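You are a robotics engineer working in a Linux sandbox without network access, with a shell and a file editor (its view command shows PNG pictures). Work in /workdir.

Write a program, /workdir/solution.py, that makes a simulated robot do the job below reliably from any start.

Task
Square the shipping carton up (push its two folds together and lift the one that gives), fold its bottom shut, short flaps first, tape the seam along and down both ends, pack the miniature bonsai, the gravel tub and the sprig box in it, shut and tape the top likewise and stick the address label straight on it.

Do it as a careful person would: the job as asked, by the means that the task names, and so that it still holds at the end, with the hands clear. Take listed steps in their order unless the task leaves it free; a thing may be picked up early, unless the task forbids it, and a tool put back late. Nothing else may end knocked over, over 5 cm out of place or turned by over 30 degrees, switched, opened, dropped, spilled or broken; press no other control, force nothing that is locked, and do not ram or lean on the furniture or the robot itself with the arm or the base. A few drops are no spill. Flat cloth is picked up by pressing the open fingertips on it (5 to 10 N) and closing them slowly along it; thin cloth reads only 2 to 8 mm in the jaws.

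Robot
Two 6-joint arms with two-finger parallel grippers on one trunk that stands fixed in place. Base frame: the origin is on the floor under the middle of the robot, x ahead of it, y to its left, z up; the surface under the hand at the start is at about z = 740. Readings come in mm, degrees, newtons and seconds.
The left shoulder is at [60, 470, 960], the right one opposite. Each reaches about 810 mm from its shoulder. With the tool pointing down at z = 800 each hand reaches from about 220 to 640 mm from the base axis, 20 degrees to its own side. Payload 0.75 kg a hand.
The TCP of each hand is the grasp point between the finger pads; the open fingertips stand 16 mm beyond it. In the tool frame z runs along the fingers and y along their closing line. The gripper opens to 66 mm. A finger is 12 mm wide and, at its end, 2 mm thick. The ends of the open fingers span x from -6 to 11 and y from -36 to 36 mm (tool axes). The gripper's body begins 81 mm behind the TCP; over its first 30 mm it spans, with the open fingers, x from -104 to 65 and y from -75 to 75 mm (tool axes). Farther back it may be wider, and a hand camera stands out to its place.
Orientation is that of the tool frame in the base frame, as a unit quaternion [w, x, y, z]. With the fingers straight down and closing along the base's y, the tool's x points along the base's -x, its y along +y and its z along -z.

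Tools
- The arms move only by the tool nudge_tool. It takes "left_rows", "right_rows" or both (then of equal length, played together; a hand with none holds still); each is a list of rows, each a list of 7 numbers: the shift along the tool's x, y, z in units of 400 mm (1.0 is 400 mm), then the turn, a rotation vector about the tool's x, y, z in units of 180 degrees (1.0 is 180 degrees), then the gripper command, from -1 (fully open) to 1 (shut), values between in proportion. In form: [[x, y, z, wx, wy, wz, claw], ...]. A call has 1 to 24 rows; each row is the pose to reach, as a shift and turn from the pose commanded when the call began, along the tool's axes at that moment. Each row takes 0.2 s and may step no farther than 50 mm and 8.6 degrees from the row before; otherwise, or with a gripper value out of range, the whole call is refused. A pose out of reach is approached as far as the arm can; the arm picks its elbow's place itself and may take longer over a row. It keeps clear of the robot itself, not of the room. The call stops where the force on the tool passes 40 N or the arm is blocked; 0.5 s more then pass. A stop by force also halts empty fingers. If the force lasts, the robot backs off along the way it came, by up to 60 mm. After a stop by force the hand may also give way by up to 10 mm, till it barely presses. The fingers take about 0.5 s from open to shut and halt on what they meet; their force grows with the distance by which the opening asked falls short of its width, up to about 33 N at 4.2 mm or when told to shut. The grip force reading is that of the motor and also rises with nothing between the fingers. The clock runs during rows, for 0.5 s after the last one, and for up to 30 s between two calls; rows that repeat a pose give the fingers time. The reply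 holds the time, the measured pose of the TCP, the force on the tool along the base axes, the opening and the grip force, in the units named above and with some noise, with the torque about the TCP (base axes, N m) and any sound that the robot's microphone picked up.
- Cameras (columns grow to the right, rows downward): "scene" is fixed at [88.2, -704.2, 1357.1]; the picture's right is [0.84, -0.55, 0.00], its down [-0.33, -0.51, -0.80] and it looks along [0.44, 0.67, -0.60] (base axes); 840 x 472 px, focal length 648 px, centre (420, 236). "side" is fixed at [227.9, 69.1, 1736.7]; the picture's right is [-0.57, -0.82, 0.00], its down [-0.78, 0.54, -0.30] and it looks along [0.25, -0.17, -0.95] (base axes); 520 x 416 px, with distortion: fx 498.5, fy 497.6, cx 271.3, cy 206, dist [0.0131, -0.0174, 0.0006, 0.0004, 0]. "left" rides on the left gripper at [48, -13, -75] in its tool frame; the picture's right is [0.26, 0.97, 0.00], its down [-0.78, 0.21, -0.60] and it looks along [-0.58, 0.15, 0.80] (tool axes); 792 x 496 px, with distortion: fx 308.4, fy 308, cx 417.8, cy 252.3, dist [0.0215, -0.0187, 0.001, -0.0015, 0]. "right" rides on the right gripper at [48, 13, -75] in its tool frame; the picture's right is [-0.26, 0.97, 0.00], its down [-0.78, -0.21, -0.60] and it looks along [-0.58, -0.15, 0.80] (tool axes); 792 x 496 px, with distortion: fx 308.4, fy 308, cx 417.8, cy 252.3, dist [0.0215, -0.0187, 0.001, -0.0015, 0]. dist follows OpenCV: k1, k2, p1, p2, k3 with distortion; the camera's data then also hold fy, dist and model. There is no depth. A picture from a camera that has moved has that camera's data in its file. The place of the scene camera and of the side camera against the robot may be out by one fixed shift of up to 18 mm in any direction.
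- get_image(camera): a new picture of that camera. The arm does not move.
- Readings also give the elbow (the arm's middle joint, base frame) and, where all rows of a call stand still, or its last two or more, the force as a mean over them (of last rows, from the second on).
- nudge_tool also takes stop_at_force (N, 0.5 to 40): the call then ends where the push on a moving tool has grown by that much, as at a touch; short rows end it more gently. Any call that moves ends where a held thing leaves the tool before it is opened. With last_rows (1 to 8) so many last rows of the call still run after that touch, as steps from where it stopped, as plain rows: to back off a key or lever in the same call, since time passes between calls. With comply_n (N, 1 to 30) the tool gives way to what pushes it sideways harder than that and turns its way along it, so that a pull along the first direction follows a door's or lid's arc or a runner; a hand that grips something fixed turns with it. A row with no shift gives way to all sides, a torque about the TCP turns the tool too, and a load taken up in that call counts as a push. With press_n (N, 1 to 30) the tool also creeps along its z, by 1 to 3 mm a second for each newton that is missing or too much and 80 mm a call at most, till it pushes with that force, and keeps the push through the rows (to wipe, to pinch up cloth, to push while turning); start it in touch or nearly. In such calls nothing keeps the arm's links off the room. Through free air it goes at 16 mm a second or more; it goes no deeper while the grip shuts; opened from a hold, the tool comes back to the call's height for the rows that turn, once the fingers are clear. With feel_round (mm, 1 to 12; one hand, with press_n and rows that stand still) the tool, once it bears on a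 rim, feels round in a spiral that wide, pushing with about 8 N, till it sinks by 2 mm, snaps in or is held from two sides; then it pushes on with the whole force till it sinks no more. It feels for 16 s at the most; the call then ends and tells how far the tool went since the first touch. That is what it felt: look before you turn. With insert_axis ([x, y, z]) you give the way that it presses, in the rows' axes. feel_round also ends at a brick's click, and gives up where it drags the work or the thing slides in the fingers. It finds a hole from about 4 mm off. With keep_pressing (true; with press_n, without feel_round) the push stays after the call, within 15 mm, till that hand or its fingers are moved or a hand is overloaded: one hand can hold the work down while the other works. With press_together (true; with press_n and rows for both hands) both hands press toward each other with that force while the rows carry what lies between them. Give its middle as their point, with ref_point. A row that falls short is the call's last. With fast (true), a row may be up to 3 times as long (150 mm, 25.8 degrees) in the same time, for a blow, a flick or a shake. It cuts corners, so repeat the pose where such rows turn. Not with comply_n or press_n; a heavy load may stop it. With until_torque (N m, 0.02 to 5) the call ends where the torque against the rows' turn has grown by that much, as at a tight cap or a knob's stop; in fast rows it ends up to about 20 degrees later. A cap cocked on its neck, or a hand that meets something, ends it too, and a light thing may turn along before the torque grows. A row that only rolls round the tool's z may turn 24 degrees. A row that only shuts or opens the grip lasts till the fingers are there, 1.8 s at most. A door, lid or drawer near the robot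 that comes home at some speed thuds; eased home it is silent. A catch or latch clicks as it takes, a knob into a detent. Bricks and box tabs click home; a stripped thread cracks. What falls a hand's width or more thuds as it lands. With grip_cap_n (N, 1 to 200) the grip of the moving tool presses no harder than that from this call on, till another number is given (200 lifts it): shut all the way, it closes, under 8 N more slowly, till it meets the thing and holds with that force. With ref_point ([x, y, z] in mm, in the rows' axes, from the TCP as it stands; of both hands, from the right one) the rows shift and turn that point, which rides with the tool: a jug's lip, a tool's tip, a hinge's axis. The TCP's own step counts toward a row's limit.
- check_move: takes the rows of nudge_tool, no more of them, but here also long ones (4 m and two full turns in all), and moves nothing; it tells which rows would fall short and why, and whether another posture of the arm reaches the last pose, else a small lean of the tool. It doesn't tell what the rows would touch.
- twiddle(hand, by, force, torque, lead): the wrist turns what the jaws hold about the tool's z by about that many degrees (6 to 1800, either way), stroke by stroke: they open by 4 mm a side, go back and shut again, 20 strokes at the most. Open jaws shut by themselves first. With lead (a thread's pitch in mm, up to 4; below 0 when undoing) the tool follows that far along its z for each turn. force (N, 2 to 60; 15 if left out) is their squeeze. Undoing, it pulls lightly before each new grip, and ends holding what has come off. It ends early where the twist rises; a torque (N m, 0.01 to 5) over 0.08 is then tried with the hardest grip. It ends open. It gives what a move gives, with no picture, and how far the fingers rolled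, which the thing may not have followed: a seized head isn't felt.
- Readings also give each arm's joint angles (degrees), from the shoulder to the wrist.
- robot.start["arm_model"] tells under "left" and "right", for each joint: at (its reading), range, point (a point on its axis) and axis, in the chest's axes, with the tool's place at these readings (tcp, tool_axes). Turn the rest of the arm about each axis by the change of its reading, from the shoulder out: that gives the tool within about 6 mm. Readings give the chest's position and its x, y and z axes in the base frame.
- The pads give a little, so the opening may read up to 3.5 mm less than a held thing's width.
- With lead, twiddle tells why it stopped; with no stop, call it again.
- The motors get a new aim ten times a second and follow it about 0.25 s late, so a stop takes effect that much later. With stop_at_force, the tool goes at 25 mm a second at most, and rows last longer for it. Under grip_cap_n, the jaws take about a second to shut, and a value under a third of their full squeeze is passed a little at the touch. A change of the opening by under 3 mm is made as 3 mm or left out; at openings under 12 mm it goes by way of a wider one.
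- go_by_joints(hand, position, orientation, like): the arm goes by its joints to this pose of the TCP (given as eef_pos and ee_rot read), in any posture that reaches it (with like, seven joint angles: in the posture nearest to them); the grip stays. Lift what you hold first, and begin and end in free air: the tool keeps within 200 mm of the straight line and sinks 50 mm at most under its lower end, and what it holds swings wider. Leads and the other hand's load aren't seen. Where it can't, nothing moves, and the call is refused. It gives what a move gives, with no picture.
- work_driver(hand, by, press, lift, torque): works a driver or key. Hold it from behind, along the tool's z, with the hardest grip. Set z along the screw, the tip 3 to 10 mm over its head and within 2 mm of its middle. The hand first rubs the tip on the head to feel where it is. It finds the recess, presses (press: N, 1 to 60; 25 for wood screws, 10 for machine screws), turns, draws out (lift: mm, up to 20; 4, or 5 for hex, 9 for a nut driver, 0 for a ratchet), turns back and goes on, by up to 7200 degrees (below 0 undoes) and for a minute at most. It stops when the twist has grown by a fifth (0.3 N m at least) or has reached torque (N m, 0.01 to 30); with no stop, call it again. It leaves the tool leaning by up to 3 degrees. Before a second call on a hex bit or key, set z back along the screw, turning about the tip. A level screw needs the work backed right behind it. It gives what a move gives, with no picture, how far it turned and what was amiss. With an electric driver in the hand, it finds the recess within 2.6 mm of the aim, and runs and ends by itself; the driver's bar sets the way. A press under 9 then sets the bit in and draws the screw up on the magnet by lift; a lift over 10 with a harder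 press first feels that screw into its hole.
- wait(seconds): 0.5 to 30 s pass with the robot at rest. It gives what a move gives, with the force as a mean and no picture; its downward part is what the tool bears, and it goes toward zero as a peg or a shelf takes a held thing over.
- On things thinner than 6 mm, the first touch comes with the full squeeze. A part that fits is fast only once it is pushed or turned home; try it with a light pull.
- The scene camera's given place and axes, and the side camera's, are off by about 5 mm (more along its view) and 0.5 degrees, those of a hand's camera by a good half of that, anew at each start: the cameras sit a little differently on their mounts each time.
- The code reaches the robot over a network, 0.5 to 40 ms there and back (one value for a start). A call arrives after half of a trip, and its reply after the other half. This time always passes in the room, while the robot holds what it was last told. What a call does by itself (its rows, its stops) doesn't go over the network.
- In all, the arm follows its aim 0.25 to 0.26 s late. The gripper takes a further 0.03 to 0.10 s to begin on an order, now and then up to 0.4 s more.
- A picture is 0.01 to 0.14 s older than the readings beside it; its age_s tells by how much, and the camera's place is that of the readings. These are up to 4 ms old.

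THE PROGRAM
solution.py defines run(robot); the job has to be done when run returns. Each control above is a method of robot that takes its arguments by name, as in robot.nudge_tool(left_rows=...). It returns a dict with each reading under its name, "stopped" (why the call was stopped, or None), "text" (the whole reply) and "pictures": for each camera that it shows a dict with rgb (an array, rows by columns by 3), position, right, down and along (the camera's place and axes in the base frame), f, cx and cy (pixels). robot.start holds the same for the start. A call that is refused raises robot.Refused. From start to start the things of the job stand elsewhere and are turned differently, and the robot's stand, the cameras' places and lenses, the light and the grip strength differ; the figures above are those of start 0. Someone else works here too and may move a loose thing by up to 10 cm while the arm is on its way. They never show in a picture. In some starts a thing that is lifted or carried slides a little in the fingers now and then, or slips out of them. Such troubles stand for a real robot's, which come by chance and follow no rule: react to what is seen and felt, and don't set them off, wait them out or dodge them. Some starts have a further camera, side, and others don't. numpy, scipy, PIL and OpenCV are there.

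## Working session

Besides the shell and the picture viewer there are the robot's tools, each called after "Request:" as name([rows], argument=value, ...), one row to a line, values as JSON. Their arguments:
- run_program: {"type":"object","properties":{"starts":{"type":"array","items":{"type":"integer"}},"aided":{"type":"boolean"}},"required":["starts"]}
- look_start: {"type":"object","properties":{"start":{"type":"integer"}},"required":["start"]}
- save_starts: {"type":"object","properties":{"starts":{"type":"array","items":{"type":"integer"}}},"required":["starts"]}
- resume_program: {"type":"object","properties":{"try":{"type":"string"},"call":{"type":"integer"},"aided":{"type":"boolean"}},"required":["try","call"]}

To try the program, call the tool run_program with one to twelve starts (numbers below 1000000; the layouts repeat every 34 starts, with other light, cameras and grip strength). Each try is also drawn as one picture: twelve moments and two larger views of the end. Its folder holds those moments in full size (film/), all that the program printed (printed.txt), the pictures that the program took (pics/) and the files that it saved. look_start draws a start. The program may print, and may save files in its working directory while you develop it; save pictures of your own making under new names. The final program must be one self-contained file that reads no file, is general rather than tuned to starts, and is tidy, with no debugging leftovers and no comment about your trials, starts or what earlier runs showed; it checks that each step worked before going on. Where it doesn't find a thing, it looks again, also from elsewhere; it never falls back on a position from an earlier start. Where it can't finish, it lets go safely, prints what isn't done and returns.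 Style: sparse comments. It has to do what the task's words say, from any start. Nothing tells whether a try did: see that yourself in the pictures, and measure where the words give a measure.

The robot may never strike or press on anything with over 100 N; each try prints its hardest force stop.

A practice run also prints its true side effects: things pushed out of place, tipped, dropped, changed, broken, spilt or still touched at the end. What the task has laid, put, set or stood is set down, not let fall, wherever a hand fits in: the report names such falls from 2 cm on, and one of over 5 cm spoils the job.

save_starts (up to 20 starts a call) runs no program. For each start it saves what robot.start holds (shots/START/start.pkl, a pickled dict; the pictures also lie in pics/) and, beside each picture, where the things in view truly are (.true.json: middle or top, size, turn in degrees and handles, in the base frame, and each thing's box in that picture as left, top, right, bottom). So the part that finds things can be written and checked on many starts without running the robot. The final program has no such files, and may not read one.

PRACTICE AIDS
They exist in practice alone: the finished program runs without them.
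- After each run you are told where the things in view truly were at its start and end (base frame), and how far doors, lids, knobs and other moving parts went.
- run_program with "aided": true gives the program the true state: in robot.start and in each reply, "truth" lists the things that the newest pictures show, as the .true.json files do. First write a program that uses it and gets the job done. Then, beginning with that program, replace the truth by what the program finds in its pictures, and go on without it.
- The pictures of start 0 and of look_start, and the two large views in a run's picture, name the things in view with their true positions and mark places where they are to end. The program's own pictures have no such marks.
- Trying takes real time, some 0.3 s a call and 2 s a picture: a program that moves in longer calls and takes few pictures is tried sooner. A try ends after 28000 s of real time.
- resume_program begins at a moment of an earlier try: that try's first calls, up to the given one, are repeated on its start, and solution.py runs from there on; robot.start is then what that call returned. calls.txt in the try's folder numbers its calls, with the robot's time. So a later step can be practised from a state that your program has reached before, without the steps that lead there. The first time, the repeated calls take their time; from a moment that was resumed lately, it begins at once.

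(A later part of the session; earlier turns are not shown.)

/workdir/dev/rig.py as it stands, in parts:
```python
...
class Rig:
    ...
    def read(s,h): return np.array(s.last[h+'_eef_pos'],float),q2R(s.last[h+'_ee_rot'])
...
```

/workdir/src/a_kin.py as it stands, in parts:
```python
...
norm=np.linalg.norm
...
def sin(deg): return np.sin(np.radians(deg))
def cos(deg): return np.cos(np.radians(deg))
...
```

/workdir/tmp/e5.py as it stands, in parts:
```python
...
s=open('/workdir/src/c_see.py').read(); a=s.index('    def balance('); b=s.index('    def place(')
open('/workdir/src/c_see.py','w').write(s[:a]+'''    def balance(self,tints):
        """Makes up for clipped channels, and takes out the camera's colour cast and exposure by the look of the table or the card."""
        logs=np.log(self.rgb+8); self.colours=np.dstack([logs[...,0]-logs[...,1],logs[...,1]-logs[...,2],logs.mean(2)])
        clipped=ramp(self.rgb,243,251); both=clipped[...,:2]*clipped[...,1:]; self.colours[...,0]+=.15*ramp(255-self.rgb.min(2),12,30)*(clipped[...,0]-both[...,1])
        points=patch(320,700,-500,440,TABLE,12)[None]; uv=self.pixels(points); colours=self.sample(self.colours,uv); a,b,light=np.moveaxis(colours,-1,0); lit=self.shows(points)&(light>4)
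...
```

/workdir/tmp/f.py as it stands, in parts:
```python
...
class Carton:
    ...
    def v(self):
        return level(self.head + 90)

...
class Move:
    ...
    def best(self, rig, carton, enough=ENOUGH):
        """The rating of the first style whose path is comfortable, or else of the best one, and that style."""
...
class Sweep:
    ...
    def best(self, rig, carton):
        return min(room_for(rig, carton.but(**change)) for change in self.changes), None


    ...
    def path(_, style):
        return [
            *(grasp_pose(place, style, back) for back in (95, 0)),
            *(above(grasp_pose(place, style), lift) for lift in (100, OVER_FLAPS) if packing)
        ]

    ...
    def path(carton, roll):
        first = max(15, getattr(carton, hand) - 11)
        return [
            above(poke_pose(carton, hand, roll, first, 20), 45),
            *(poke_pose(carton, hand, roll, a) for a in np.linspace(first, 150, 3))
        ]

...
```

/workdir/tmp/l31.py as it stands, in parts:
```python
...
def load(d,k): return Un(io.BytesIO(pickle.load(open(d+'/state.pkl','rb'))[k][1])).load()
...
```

View /workdir/tmp/m.png

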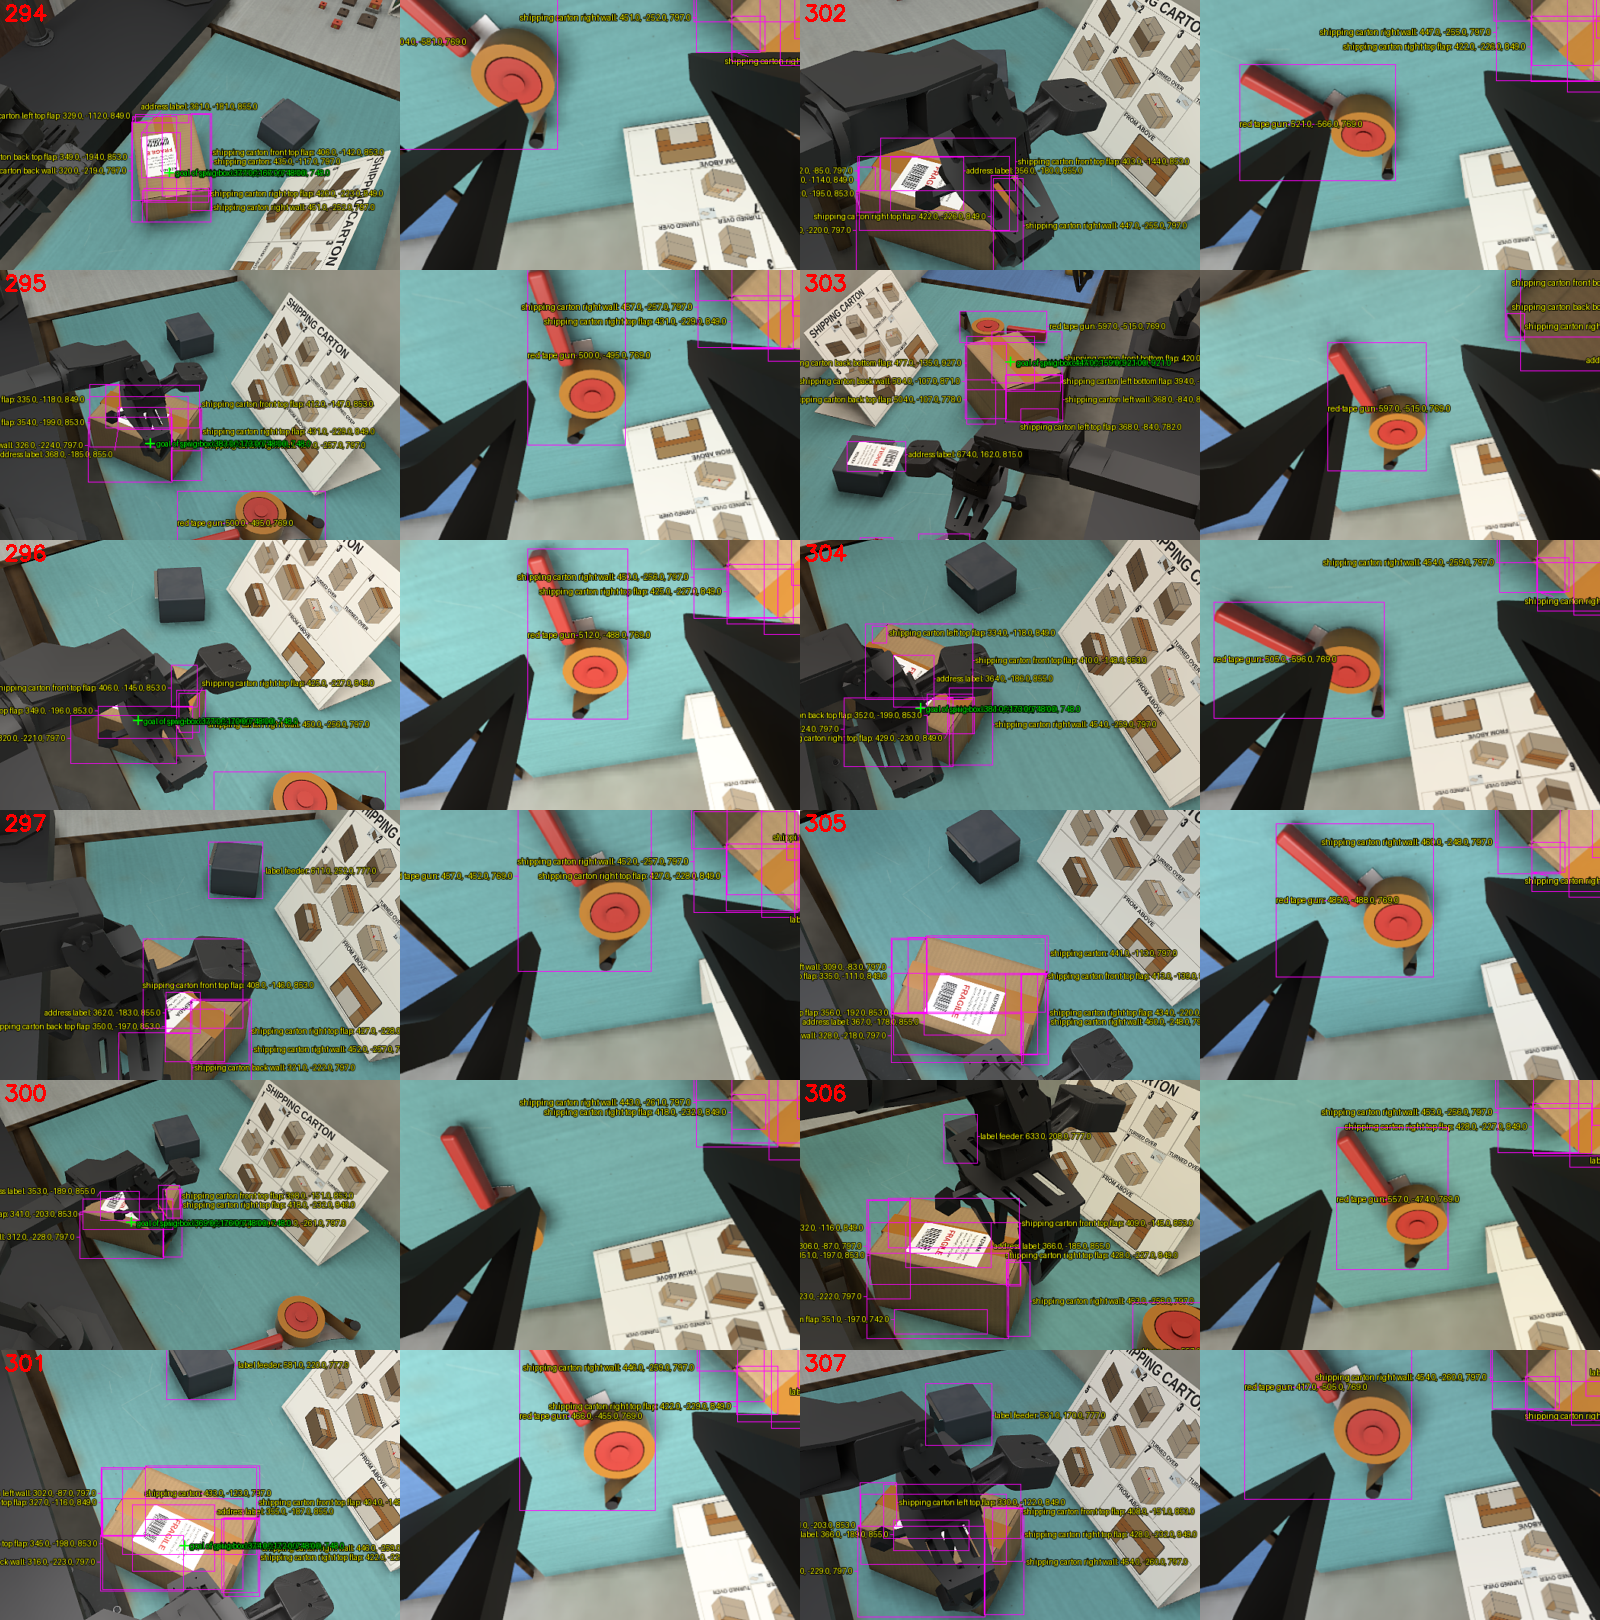

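```bash
cd /workdir; d=runs/143_start294; grep -n snap $d/calls.txt | cut -c1-200; tail -3 $d/calls.txt | cut -c1-250; ls $d/pics/*.png | sed 's/.*\///' | sort -n | tail -32 | tr '\n' ' '; cat $d/pics/999_left.json | head -c 900; grep -n "class View" -A22 src/c_see.py | cut -c1-260
```

```text
1199 1576.2 s nudge_tool
1200 1580.9 s nudge_tool
1201 1585.6 s nudge_tool
1038_right.png 1051_right.png 1054_right.png 1056_right.png 1060_right.png 1086_right.png 1101_right.png 1107_right.png 1125_right.png 1128_right.png 1130_right.png 1132_right.png 1137_right.png 1143_right.png 1151_right.png 1157_scene.png 1158_left.png 1159_right.png 1167_right.png 1168_scene.png 1171_left.png 1172_scene.png 1191_scene.png 1192_left.png 1193_right.png 1194_right.png 1195_scene.png 1229_right.png 1230_scene.png 1231_left.png 1232_right.png 1233_scene.png {"position": [276.7, -66.3, 888.1], "right": [0.6018, 0.7846, -0.1489], "down": [0.2161, 0.0195, 0.9762], "along": [0.7689, -0.6196, -0.1578], "f": 308.4, "cx": 417.8, "cy": 252.3, "fy": 308.0, "dist": [0.0215, -0.0187, 0.001, -0.0015, 0], "model": "radial", "age_s": 0.042}24:class View:
25-    """A picture with balanced colours, the true place of its camera and the arms as they stood."""
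26-    def __init__(self,rig,name,picture):
27-        self.name=name; self.screens=(); self.given=(np.array(picture['position'],float),camera_axes(picture))
28-        self.focal=np.array([picture['f'],picture.get('fy',picture['f'])]); self.centre=np.array([picture['cx'],picture['cy']])-.5
29-        self.dist=np.array(picture.get('dist',[0]*5),float); self.size=np.array(picture['rgb'].shape[1::-1])
30-        balls=[arm_balls(arm.hand,arm.q,arm.opening) for arm in rig.arms.values()]
31-        self.balls=np.vstack([np.c_[centres[0],radii] for centres,radii in balls])
32-        if name=='scene': self.place(rig.scene_error)
33-        else:
34-            arm=rig[name]; self.lens=arm.lens; R=self.given[1]@arm.lens[1].T
35-            self.angles=arm.refined(arm.angles,self.given[0]-R@arm.lens[0],R); self.place(arm.error)
36-        self.balls=self.balls[norm(self.balls[:,:3]-self.p,axis=1)>self.balls[:,3]+12]
37-        rgb=cv2.GaussianBlur(picture['rgb'].astype(np.float32),(0,0),.7); self.rgb=Raster(rgb); self.colours=Raster(self.balanced(rgb,rig.tints))
38-    def balanced(self,rgb,tints):
39-        """Makes up for clipped channels, and takes out the camera's colour cast and exposure by the look of the table or the card."""
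40-        logs=np.log(rgb+8); image=np.dstack([logs[...,0]-logs[...,1],logs[...,1]-logs[...,2],logs.mean(2)])
41-        clipped=ramp(rgb,243,251); both=clipped[...,:2]*clipped[...,1:]; image[...,0]+=.15*ramp(255-rgb.min(2),12,30)*(clipped[...,0]-both[...,1])
42-        points=patch(320,700,-500,440,TABLE,12)[None]; uv=self.pixels(points); colours=Raster(image)(uv); a,b,light=np.moveaxis(colours,-1,0); lit=self.shows(points)&(light>4)
43-        teal,card=lit&(a<-.18)&(np.abs(b)<.25),lit&(np.abs(a-.19)<.26)&(np.abs(b-.34)<.2); count,tint=tints.get(self.name,(0,np.zeros(2)))
44-        for seen,usual,worth in((teal,(-.36,.03),1),(card,(.2,.33),.1)):
45-            unclipped=colours[seen&(self.rgb(uv).max(2)<240)]
46-            if len(unclipped)>max(40,count/worth,.6*seen.sum()): count,tint=tints[self.name]=len(unclipped)*worth,np.median(unclipped[:,:2],0)-usual
```

```bash
cd /workdir; cat > tmp/ends.py <<'E'
# montage of the left and right hand cameras' best views of the carton's ends after the top is taped (unaided runs)
import cv2,glob,json,sys,numpy as np,os
rows=[]
for d in sorted(glob.glob(f'/workdir/runs/{sys.argv[1]}_start*')):
    P=sorted(glob.glob(d+'/pics/*.json'),key=lambda f:int(os.path.basename(f).split('_')[0]))
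    # the last run of >=12 right pictures is the top stroke
    kinds=[os.path.basename(f).split('_')[1][0] for f in P]; s=''.join(kinds); k=s.rfind('r'*12)+12
    late=P[k:]; mid=np.array([380,-172,797.]); dd=np.array([np.cos(np.radians(-50)),np.sin(np.radians(-50)),0]); ims=[]
    for side in(-1,0,1):
        n=dd*side if side else np.array([0,0,1.]); m=mid+n*(113 if side else 57); best=None
        for f in late:
            c=json.load(open(f)); p=np.array(c['position']); v=m-p; z=v@c['along']
            if z<20: continue
            u=np.array([v@c['right'],v@c['down']])/z*c['f']+[c['cx'],c['cy']]
            if not(40<u[0]<2*c['cx']-60 and 30<u[1]<2*c['cy']-30): continue
            sc=-v@n/np.linalg.norm(v)*min(1,c['f']/np.linalg.norm(v))
            if side==0 and not f.endswith('scene.json') and best: sc*=.5
            if best is None or sc>best[0]: best=(sc,f,u,c['f']/z)
        if best is None: ims.append(np.zeros((200,260,3),np.uint8)); continue
        _,f,u,s_=best; im=cv2.imread(f[:-4]+'png'); w,h=130*s_,100*s_
        M=np.array([[260/(2*w),0,-(u[0]-w)*260/(2*w)],[0,200/(2*h),-(u[1]-h)*200/(2*h)]]); ims.append(cv2.warpAffine(im,M,(260,200),flags=cv2.INTER_CUBIC))
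    m=np.hstack(ims); cv2.putText(m,d.split('start')[1],(4,18),0,.6,(0,0,255),2); rows.append(m)
n=(len(rows)+1)//2; rows+=[rows[0]*0]*(2*n-len(rows)); cv2.imwrite('/workdir/tmp/m.png',np.hstack([np.vstack(rows[:n]),np.vstack(rows[n:])]))
E
python3 tmp/ends.py 143
```

```text
(no output)
```

View /workdir/tmp/m.png

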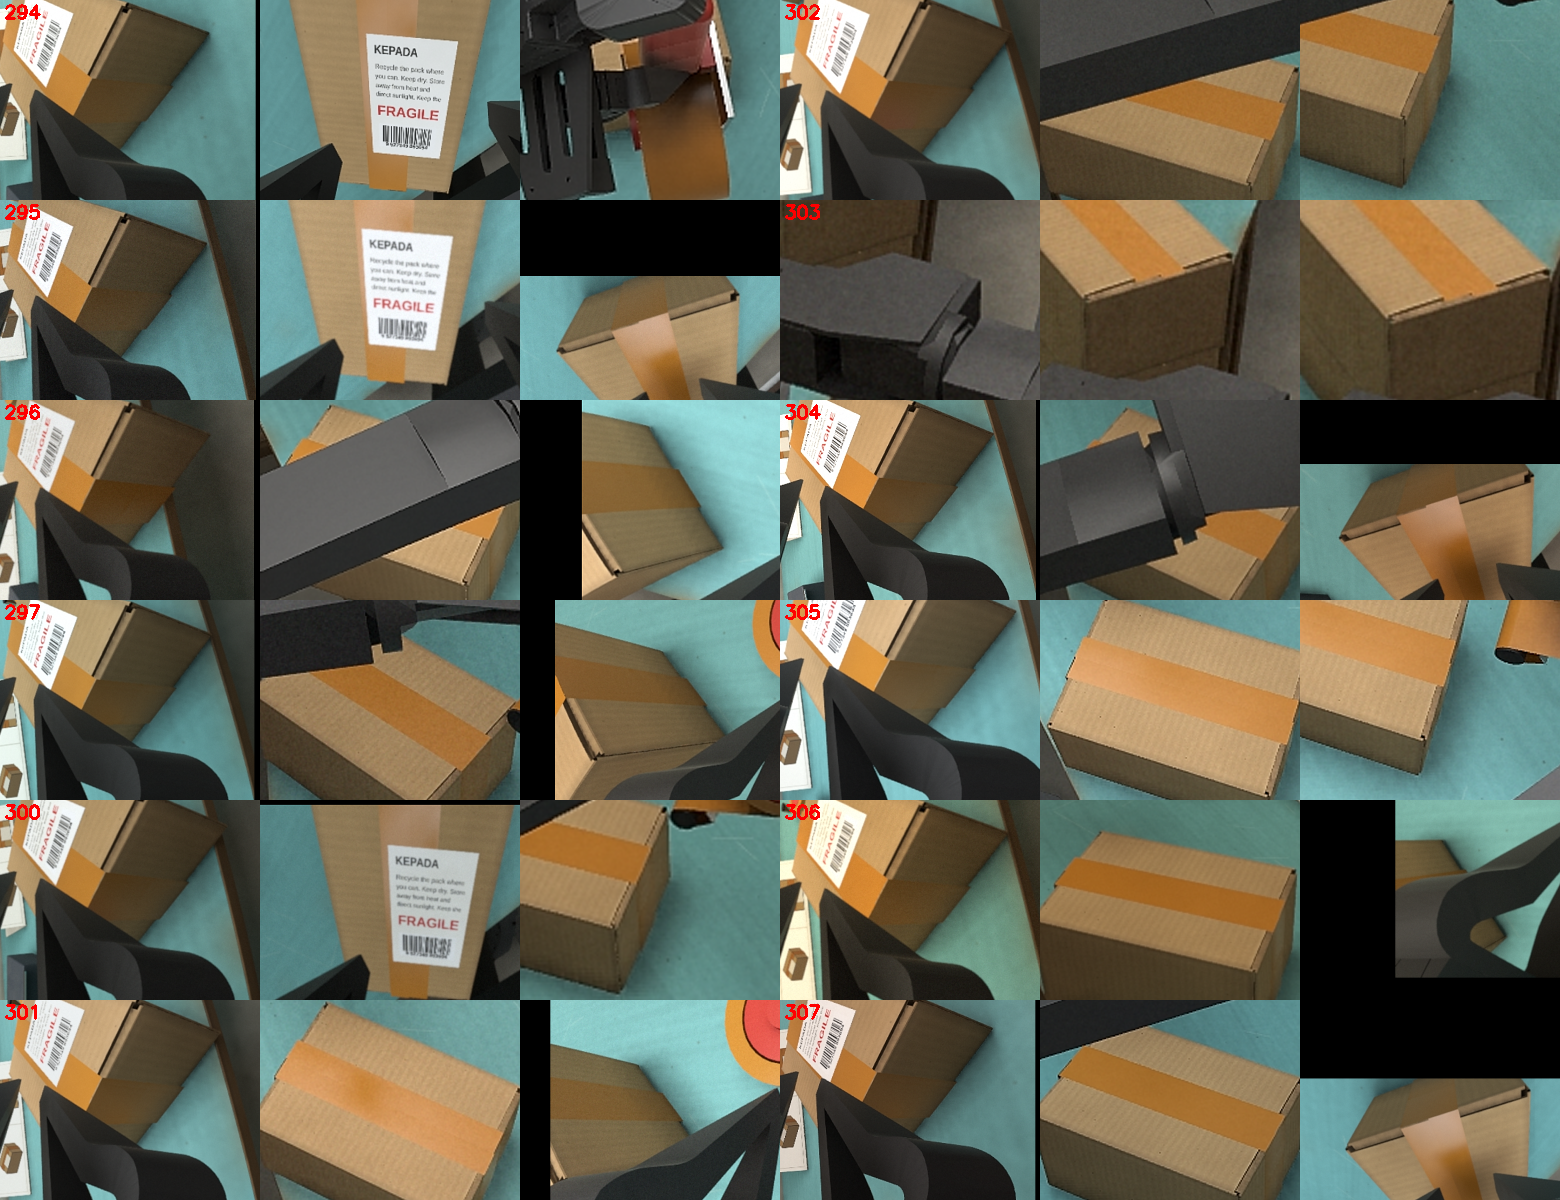

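```bash
cd /workdir; cat runs/143_start303/printed.txt | cut -c1-200; sed -n 98,117p runs/139_start269/out.txt | tail -9| cut -c1-140; python3 - <<'E'
import glob,re
import numpy as np
# landings on the last end: where the roller was when the first rip came
out=[]
for f in sorted(glob.glob('runs/1[2-4]*/out.txt')):
    L=open(f).read().split('\n'); cur=None
    for i,l in enumerate(L):
        m=re.match(r'(\d+) (-?\d+),(\d+),(\d+),(\S+) rol (\S+) grip (\S+) trim (\S+) rips (\d+)',l)
        if not m:
            if cur and 'Trouble' in l: print(f,l[:80],'\n   '+'\n   '.join(cur['lines'][-16:]))
            cur=None if 'Trouble' in l or l.startswith('==') else cur
            continue
        u,z,sw=map(int,m.groups()[1:4])
        if sw==33 and u<-120:
            if cur is None: cur={'f':f,'lines':[],'r0':int(m.group(9))}; out.append(cur)
            cur['lines'].append(l[:110]); cur['rol']=list(map(float,m.group(6).split(','))); cur['n']=len(cur['lines'])
        elif sw in(32,56): cur=None
print(len(out)); n=np.array([c['n'] for c in out]); print(np.bincount(n)); R=np.array([c['rol'] for c in out]); print(np.percentile(R,[0,5,25,50,75,95,100],axis=0))
for c in out:
    if c['n']>5: print(c['f'],c['n'],c['rol'])
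E
```

```text
Trouble in the step "tape the bottom": the tape did not take
Trouble in the step "tape the bottom": the right hand cannot reach [ 606. -362. 1114.]
Trouble in the step "tape the bottom": the right hand cannot reach [ 610. -359. 1113.]
Trouble in the step "tape the bottom": the tape did not take
Trouble in the step "tape the bottom": the carton has slid out of reach
Trouble in the step "tape the bottom": the tape did not take
Not done: tape the bottom, put the tape gun back, turn the carton over, spread the top flaps, pack the sprig box, pack the gravel tub, pack the bonsai, fold the top flaps, tape the top, put the tape g
504 -91,69,58,0,-8 rol -90,1.5,66 grip -43,-17,0.3,41,0,-2.6 trim -1.9,0.2,0 rips 13 
522 -134,44,33,0,0 rol -131,1.1,47 grip -44,-18.3,0.9,41,-0.1,-0.5 trim 6.5,3.5,7.5 rips 14 
525 -126,44,33,2,0 rol -123,-2.7,49 grip -44,-18.7,0.9,41,0,-0.5 trim 0,3.9,7.4 rips 14 
527 -126,44,33,4,0 rol -122,-2.5,46 grip -44,-18.7,1,41,-0.1,0.1 trim 0,5.1,7.1 rips 14 
529 -126,44,33,6,0 rol -121,-1,45 grip -44,-19.2,1.2,41,0,1.2 trim 0,6,7 rips 14 
531 -126,44,33,8,0 rol -121,-1.1,42 grip -44,-20,2.1,40,0,3.4 trim 0,7.5,7 rips 15 
536 -126,32,32,8,0 rol -121,2.4,26 grip -45,-21,2.8,40,0,5.3 trim 0,7.6,6.9 rips 16 
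542 -126,12,32,8,0 rol -119,-0.5,11.4 grip -46,-21,3.8,40,0,5.6 trim 0,8,6.6 rips 17 
550 -126,12,56,7,0 rol -123,-3.4,13.5 grip -46,-21,3.2,41,-0.1,6 trim 0,8,8 rips 17 snap
runs/123_start110/out.txt Trouble in the step "tape the bottom": the tape did not take 
   556 -134,44,33,0,0 rol -133,1.4,45 grip -41,-17.5,0.8,46,0,-0.4 trim 3.6,6.3,7.6 rips 15 
   559 -126,44,33,2,0 rol -122,-1.9,46 grip -43,-17.6,3.7,47,-0.1,-0.8 trim 0,6.6,8 rips 15 
   561 -126,44,33,4,0 rol -119,-2.4,45 grip -43,-18,4,47,0,-0.5 trim 0,7.7,8 rips 15 
   563 -126,44,33,6,0 rol -119,-1.9,46 grip -43,-18,4.1,47,-0.1,-0.1 trim 0,8,8 rips 15 
   565 -126,44,33,8,0 rol -111,-0.2,47 grip -44,-18.4,4.2,46,-0.1,0.3 trim 0,8,7.6 rips 15 
   576 -134,38,33,0,0 rol -148,0.5,24 grip -44,-18.5,2.3,46,0,1.1 trim 4.5,5.6,7.8 rips 15 
   579 -126,38,33,2,0 rol -118,-2.5,44 grip -46,-18.5,4,46,0,0 trim 0,7.1,7.9 rips 15 
   581 -126,38,33,4,0 rol -111,-1.7,42 grip -46,-18.1,4.1,46,0,-0.1 trim 0,7.4,7.5 rips 15 
runs/132_start228/out.txt Trouble in the step "tape the top": the tape did not take 
   1096 -134,44,33,0,0 rol -132,1.2,46 grip -42,-17.4,1.5,43,0.1,-0.8 trim 1.5,3.3,6.5 rips 14 
   1099 -126,44,33,2,0 rol -119,-2.5,46 grip -44,-17.7,4.2,44,0,-1.3 trim 0,4.8,8 rips 14 
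   1101 -126,44,33,4,0 rol -116,-2,46 grip -45,-17.6,6.1,44,0,-1.2 trim 0,5.7,8 rips 14 
   1103 -126,44,33,6,0 rol -115,-1.7,47 grip -45,-18.1,6.2,45,0,-1 trim 0,6,7.9 rips 14 
   1105 -126,44,33,8,0 rol -121,0.3,44 grip -44,-18.8,3.3,43,0,1.6 trim 0,6.6,7.1 rips 14 
   1107 -126,47,33,8,0 rol -120,3.1,45 grip -44,-19.9,3.7,42,0.1,3.7 trim 0,7.8,6.1 rips 14 
   1109 -126,50,33,8,0 rol -120,5,46 grip -44,-21,4.5,40,0.1,5.4 trim 0,7.9,6 rips 14 
   1111 -126,53,33,8,0 rol -120,-0.1,51 grip -44,-21,5.1,41,0.2,5.5 trim 0,7.5,6.9 rips 14 
   1121 -134,38,33,0,0 rol -147,1.4,26 grip -45,-20,4.6,40,0.1,5.4 trim -0.1,3,5.8 rips 14 
   1124 -126,38,33,2,0 rol -120,-1.4,42 grip -45,-21,4.7,40,0.1,5.3 trim 0,4.6,6.9 rips 14 
   1126 -126,38,33,4,0 rol -119,-1.1,42 grip -45,-21,4.8,40,0.1,5.2 trim 0,5,6.4 rips 14 
   1128 -126,38,33,6,0 rol -119,-1.1,42 grip -45,-21,4.8,40,0.1,5.2 trim 0,5.5,6 rips 14 
   1130 -126,38,33,8,0 rol -119,-0.3,42 grip -45,-21,5.1,40,0.1,5.1 trim 0,6,5.9 rips 14 
   1132 -126,41,33,8,0 rol -119,-1.7,41 grip -45,-21,4.9,40,0.1,5.3 trim 0,6.6,5.7 rips 14 
   1134 -126,44,33,8,0 rol -119,-1.9,41 grip -45,-21,4.9,40,0,5.3 trim 0,7.2,7 rips 14 
   1136 -126,47,33,8,0 rol -119,-1.5,44 grip -45,-21,5.1,40,0.1,5.2 trim 0,8,8 rips 14 
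205
[ 0  0 13 34 87 63  4  1  2  0  0  0  0  0  0  0  1]
[[-130.    -13.6    31.  ]
 [-127.     -3.28   39.  ]
 [-124.     -1.7    42.  ]
 [-122.     -0.7    43.  ]
 [-120.      0.2    45.  ]
 [-116.      3.08   46.  ]
 [-111.      7.3    54.  ]]
runs/122_start106/out.txt 6 [-116.0, -1.7, 45.0]
runs/123_start110/out.txt 8 [-111.0, -1.7, 42.0]
runs/132_start228/out.txt 7 [-122.0, -1.6, 42.0]
runs/132_start228/out.txt 16 [-119.0, -1.5, 44.0]
runs/132_start229/out.txt 6 [-116.0, -0.9, 46.0]
runs/132_start230/out.txt 8 [-115.0, 0.3, 54.0]
runs/135_start253/out.txt 6 [-117.0, -0.3, 45.0]
runs/139_start270/out.txt 6 [-116.0, 4.4, 43.0]
```

```bash
cd /workdir; grep -n "def travel" -A26 src/b_rig.py | cut -c1-330; grep -n "margin" src/*.py | cut -c1-220; python3 - <<'E'
import glob,re
# style used for the gun against pitch seen at the start of the stroke
rows=[]
for f in sorted(glob.glob('/workdir/runs/1[2-4]*/out.txt')):
    st=None
    for l in open(f):
        m=re.match(r'\d+ gun \S+ (\d+),(-?\d+) ',l)
        if m: st=int(m.group(1))
        m=re.match(r'\d+ 142,12,141,0,0 rol \S+ grip (\S+)',l)
        if m and st: rows.append((st,float(m.group(1).split(',')[3]))); st=None
import numpy as np
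R=np.array(rows)
for s in sorted(set(R[:,0])): v=R[R[:,0]==s,1]; print(s,len(v),np.percentile(v,[0,5,25,50,75,100]))
E
```

```text
167:    def travel(self,hand,pose,gap=None,then=()):
168-        """Goes round all known things to a pose, in the posture that suits the path which follows."""
169-        arm=self[hand]; Q=postures(hand,[pose,*then])[1]; gap=None if arm.held else gap
170-        if Q is None or spare(hand,Q,-12)<-4: raise Trouble(f'the {hand} hand cannot reach {np.round(pose[0])}')
171-        if arm.lost: self.hop(hand,arm.q)
172-        way=self.route(hand,arm.q,Q[0],max(arm.gap,gap or 0)); Q=np.vstack([np.linspace(a,b,30) for a,b in zip(way,way[1:])])
173-        p,R=chains(hand,Q)[2:]; turns=np.degrees(Rotation.from_matrix(R[:-1].transpose(0,2,1)@R[1:]).magnitude())
174-        cost=np.r_[0,np.cumsum(np.max([norm(np.diff(p,axis=0),axis=1)/40,turns/7.2,np.abs(np.diff(Q,axis=0)).max(1)/11],0)+1e-9)]
175-        marks=np.linspace(0,cost[-1],int(cost[-1])+2)[1:]; rows=[]; side=np.sign(arm.q[4])*(arm.q[2]>ELBOW_BENT); arm.bias=np.zeros(6); arm.exert()
176-        for q in np.stack([np.interp(marks,cost,joint) for joint in Q.T],1):
177-            if arm.solved(*fk(hand,q),q) is None: side=0; continue
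178-            if q[4]*side>=9: rows.append((*fk(hand,q),gap)); continue
179-            if rows: self.play({hand:rows})
180-            self.hop(hand,q); rows=[]; side=np.sign(q[4])*(abs(q[4])>=9)
181-        self.play({hand:rows or [(*pose[:2],gap)]})
182-    def look(self,*cameras): return [View(self,name,self.robot.get_image(camera=name)['pictures'][name]) for name in cameras]
src/a_kin.py:97:def spare(hand,Q,margin=0.):
src/a_kin.py:100:    trunk=(np.maximum(centres[...,0]-174,centres[...,2]-846)-radii).min()+3-margin
src/a_kin.py:103:def postures(hand,path,margin=0.):
src/a_kin.py:108:    return max(((spare(hand,x,margin),x) for x in(Q,other)),key=lambda option:min(option[0],20)+3*(option[1][0,4]>0))
src/b_rig.py:6:        self.hand=hand; self.error=np.zeros(18); self.gap=66.; self.margin=0.; self.taken_at=None
src/b_rig.py:101:            if why and hand in moved and "robot's body" in reply['text']: arm.margin+=min(short,20)+4
src/b_rig.py:141:        room,Q=postures(hand,path,self[hand].margin)
src/c_see.py:114:    margin=out*norm(rays,axis=1,keepdims=True)*4/view.focal[0]; kinds=np.array([kind for kind,_ in parts])[owner]; keep=view.shows(on)&view.shows(on+margin)
src/c_see.py:115:    probes=np.vstack([rays+margin*t for t in(.12,.5,1)])
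src/y_run.py:57:        for arm in rig.arms.values(): arm.margin=0.
50.0 205 [28. 33. 44. 47. 49. 51.]
55.0 1 [52. 52. 52. 52. 52. 52.]
```

```bash
cd /workdir; d=runs/143_start303; ls $d/pics/*.png | sed 's/.*\///;s/.png//;s/_right/r/;s/_left/l/;s/_scene/s/' | sort -n | sed -n '60,400p' | tr '\n' ' '; wc -l $d/calls.txt; head -3 $d/calls.txt
```

```text
225l 226r 229s 230l 231r 239s 240l 241r 248s 249l 250r 262s 263l 264r 267s 268l 269r 279s 280l 281r 284s 285l 286r 299s 300l 301r 307s 308l 309r 328s 329l 330r 333s 334l 335r 337s 338l 339r 354s 355l 356r 365s 366l 367r 388s 389l 390r 393r 394s 404r 408r 412r 418r 427r 440r 443r 445r 447r 451r 481r 495r 501r 520r 523r 525r 527r 529r 531r 533r 535r 545r 548r 550r 552r 554r 556r 558r 560r 581r 582s 585s 587l 590r 593l 596r 601s 602l 603r 614s 615l 616r 619s 620l 621r 638s 639l 640r 643r 644s 651r 667r 668s 671s 673l 676r 679l 682r 686s 687l 688r 703s 704l 705r 708r 709s 714r 729r 730s 733s 735l 738r 741l 744r 748s 749l 750r 761s 762l 763r 766s 767l 768r 784s 785l 786r 788r 789s 797r 801r 808r 814r 822r 835r 838r 840r 842r 846r 876r 890r 896r 914r 917r 919r 921r 923r 925r 937r 940r 942r 944r 961r 962s 965s 967l 970r 973l 976r 980s 981l 982r 996s 997l 998r 1001s 1002l 1003r 1021s 1022l 1023r 1032s 1034l 1037r 1040l 1043r 1047s 1048l 1049r 1063s 1064l 1065r 1068s 1069l 1070r 1087s 1088l 1089r 1091r 1092s 1098r 1102r 1106r 1112r 1120r 1133r 1136r 1138r 1140r 1144r 1173r 1188r 1194r 1212r 1215r 1217r 1219r 1221r 1223r 1234r 1237r 1239r 1241r 1243r 1263r 1264s 1228 runs/143_start303/calls.txt
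1 0.1 s get_image
2 0.1 s get_image
3 0.2 s get_image
```

```bash
cd /workdir; python3 - <<'E'
import cv2,numpy as np
d='runs/143_start303/pics/'
N=['404_right','440_right','495_right','501_right','520_right','523_right','527_right','529_right','535_right','545_right','552_right','560_right','581_right','582_scene','587_left','590_right']
ims=[]
for n in N:
    im=cv2.resize(cv2.imread(d+n+'.png'),(400,250)); cv2.putText(im,n,(4,18),0,.6,(0,255,255),2); ims.append(im)
cv2.imwrite('tmp/m.png',np.vstack([np.hstack(ims[i:i+4]) for i in range(0,16,4)]))
E
```

```text
(no output)
```

View /workdir/tmp/m.png

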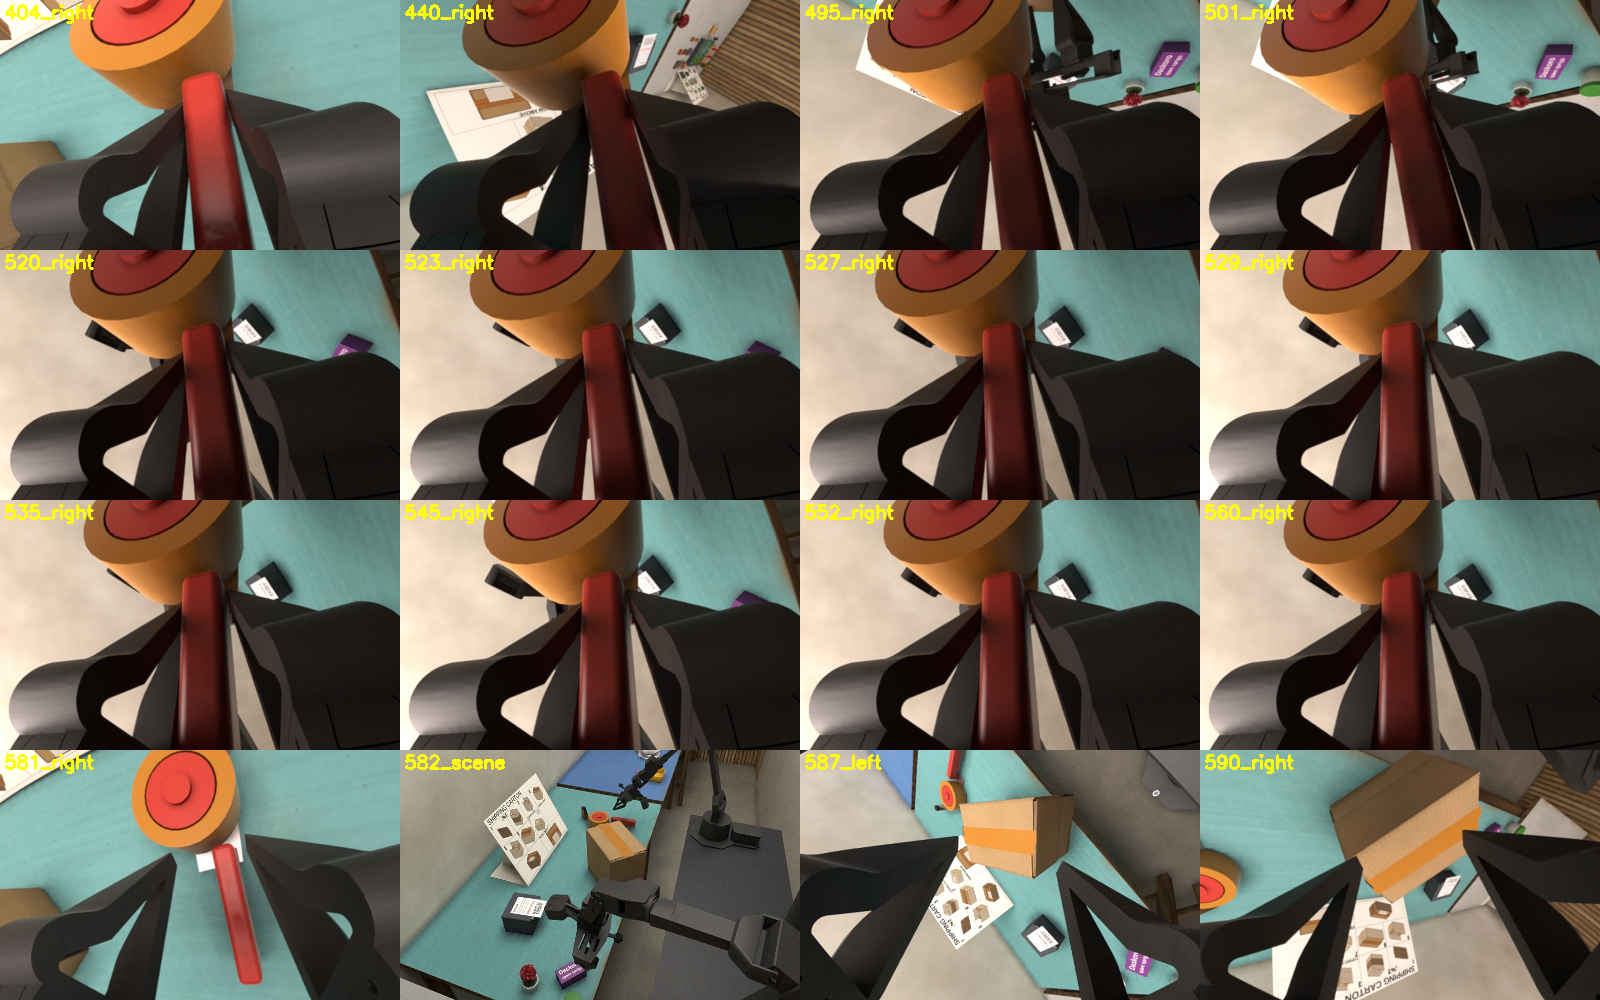

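```bash
cd /workdir; python3 - <<'E'
import glob,re,collections
import numpy as np
S=[]
for f in sorted(glob.glob('/workdir/runs/1[2-4]*/out.txt')):
    cur=None
    for l in open(f):
        m=re.match(r'(\d+) (-?\d+),(\d+),(\d+),(\S+) rol (\S+) grip (\S+) trim (\S+) rips (\d+)',l)
        if not m: continue
        u,z,sw=map(int,m.groups()[1:4]); r=int(m.group(9)); rol=list(map(float,m.group(6).split(',')))
        if (u,z,sw)==(142,12,141): cur=dict(f=f[14:-8],n=0); S.append(cur)
        elif cur is None: continue
        elif z==78 and 'b' not in cur: cur['b']=r
        elif u==-91: cur['r91']=r; cur['u91']=rol[0]
        elif sw==33:
            cur.setdefault('e',r); cur['n']+=1; cur['rol']=rol
            if r>cur['e']: cur['ok']=1
        elif sw==56: cur['tot']=r
S=[s for s in S if 'e' in s]
T=collections.defaultdict(list)
for s in S: T[s['e']-s['b']].append(s['n']+100*('ok' not in s))
for k in sorted(T): print(k,collections.Counter(T[k]))
print(collections.Counter((s['e']-s['b'],s.get('tot',0)-s['e']) for s in S))
E
```

```text
11 Counter({4: 4, 5: 3})
12 Counter({4: 68, 5: 56, 3: 29, 2: 10, 6: 4, 108: 1, 7: 1, 116: 1, 8: 1})
13 Counter({4: 9, 3: 3, 5: 3, 2: 1})
14 Counter({4: 6, 3: 2, 2: 2, 5: 1})
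Counter({(12, 3): 152, (13, 3): 16, (12, 2): 12, (14, 3): 9, (11, 3): 5, (12, 4): 4, (11, 2): 2, (12, -15): 1, (14, 5): 1, (14, 2): 1, (12, -14): 1, (12, 5): 1})
```

```bash
cd /workdir; cat tmp/gt.py; cat bd; python3 - <<'E'
import pickle
L=pickle.load(open('runs/144_start337/log.pkl','rb'))
for k in (606,615):
    for t in L[k][2].get('truth',[]):
        if 'gun' in t['name']: print(k,L[k][0],t)
    print([t['name'] for t in L[k][2].get('truth',[])])
E
```

```text
import sys,glob
for f in('base','rig','aid','geo','gun'): exec(open(f'/workdir/dev/{f}.py').read())
L=load(glob.glob(f'/workdir/runs/{sys.argv[1]}*')[0]); dq=np.array(DQ[7]['right'])
for i,(n,kw,r) in enumerate(L):
    if 'right_joint angles' in r: rd=r
    if n!='get_image' or kw['camera']!='scene': continue
    T={t['name']:t for t in r['truth']}; g=T.get('red tape gun')
    if not g or g['tilt']==0: continue
    t=T['shipping carton']; a=np.radians(t['yaw']); B=Box(np.array(t['centre'])+76.8*np.array([-np.sin(a),np.cos(a),0]),t['yaw'],t['centre'][2]+.5); M=np.stack([B.d,B.v,UP])
    p,R=fk('right',q6(rd,'right')+dq); y=-R[:,1]; c=np.array(g['centre']); hd=np.array(g['handles'][0])
    a=unit(c-hd-17*y); yy=unit(y-a*(a@y)); G=np.stack([a,yy,np.cross(a,yy)],1)
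    print(i,'rol',M@(c+G@ROL-B.c),'a',M@a*100,'GP',G.T@(p-c),'beta %.0f'%np.degrees(np.arccos(a@R[:,2])),'a.y %.1f'%np.degrees(a@y),'y',M@y*100,'o',rd['right_opening'],g['yaw'],g['tilt'])
#!/usr/bin/env python3
# bd [last step] [run first-step]   builds the dev solution
import sys,glob,pickle,base64,os
os.chdir('/workdir'); a=sys.argv[1:]; last=int(a[0]) if a else 99; st=''; off=first=0
if len(a)>1:
    d=sorted(glob.glob(f'runs/{a[1]}*'))[0]; first=int(a[2]); off,raw=pickle.load(open(d+'/state.pkl','rb'))[first]; st=base64.b64encode(raw).decode(); off=int(a[3]) if a[3:] else off; print('resume',os.path.basename(d),'call',off)
src=''.join(open(x).read() for x in sorted(glob.glob('src/[a-y]_*.py')))+f'\nSTATE={st!r}; OFFSET={off}; FIRST={first}; LAST={last}; FORCE={a[4] if a[4:] else None!r}\n'+open('dev/hook.py').read()
compile(src,'solution.py','exec'); open('solution.py','w').write(src)
606 get_image {'name': 'red tape gun', 'centre': [306.0, 19.0, 1033.0], 'size': [307.0, 125.0, 58.0], 'yaw': -53.0, 'tilt': 89, 'foot_top_z': [894.0, 1173.0], 'handles': [[254.0, 88.0, 1072.0]]}
['shipping carton', 'miniature bonsai', 'shipping carton inside', 'gravel tub', 'sprig box', 'address label', 'shipping carton left bottom flap', 'red tape gun', 'shipping carton back bottom flap', 'shipping carton left wall', 'shipping carton back wall', 'shipping carton front bottom flap', 'shipping carton left top flap', 'shipping carton back top flap', 'shipping carton front top flap', 'label feeder']
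615 get_image {'name': 'red tape gun', 'centre': [313.0, 8.0, 1038.0], 'size': [307.0, 125.0, 58.0], 'yaw': -54.0, 'tilt': 89, 'foot_top_z': [898.0, 1177.0], 'handles': [[261.0, 77.0, 1077.0]]}
['shipping carton', 'miniature bonsai', 'shipping carton inside', 'gravel tub', 'sprig box', 'address label', 'shipping carton left bottom flap', 'red tape gun', 'shipping carton back bottom flap', 'shipping carton left wall', 'shipping carton back wall', 'shipping carton front bottom flap', 'shipping carton left top flap', 'shipping carton back top flap', 'shipping carton front top flap', 'label feeder']
```

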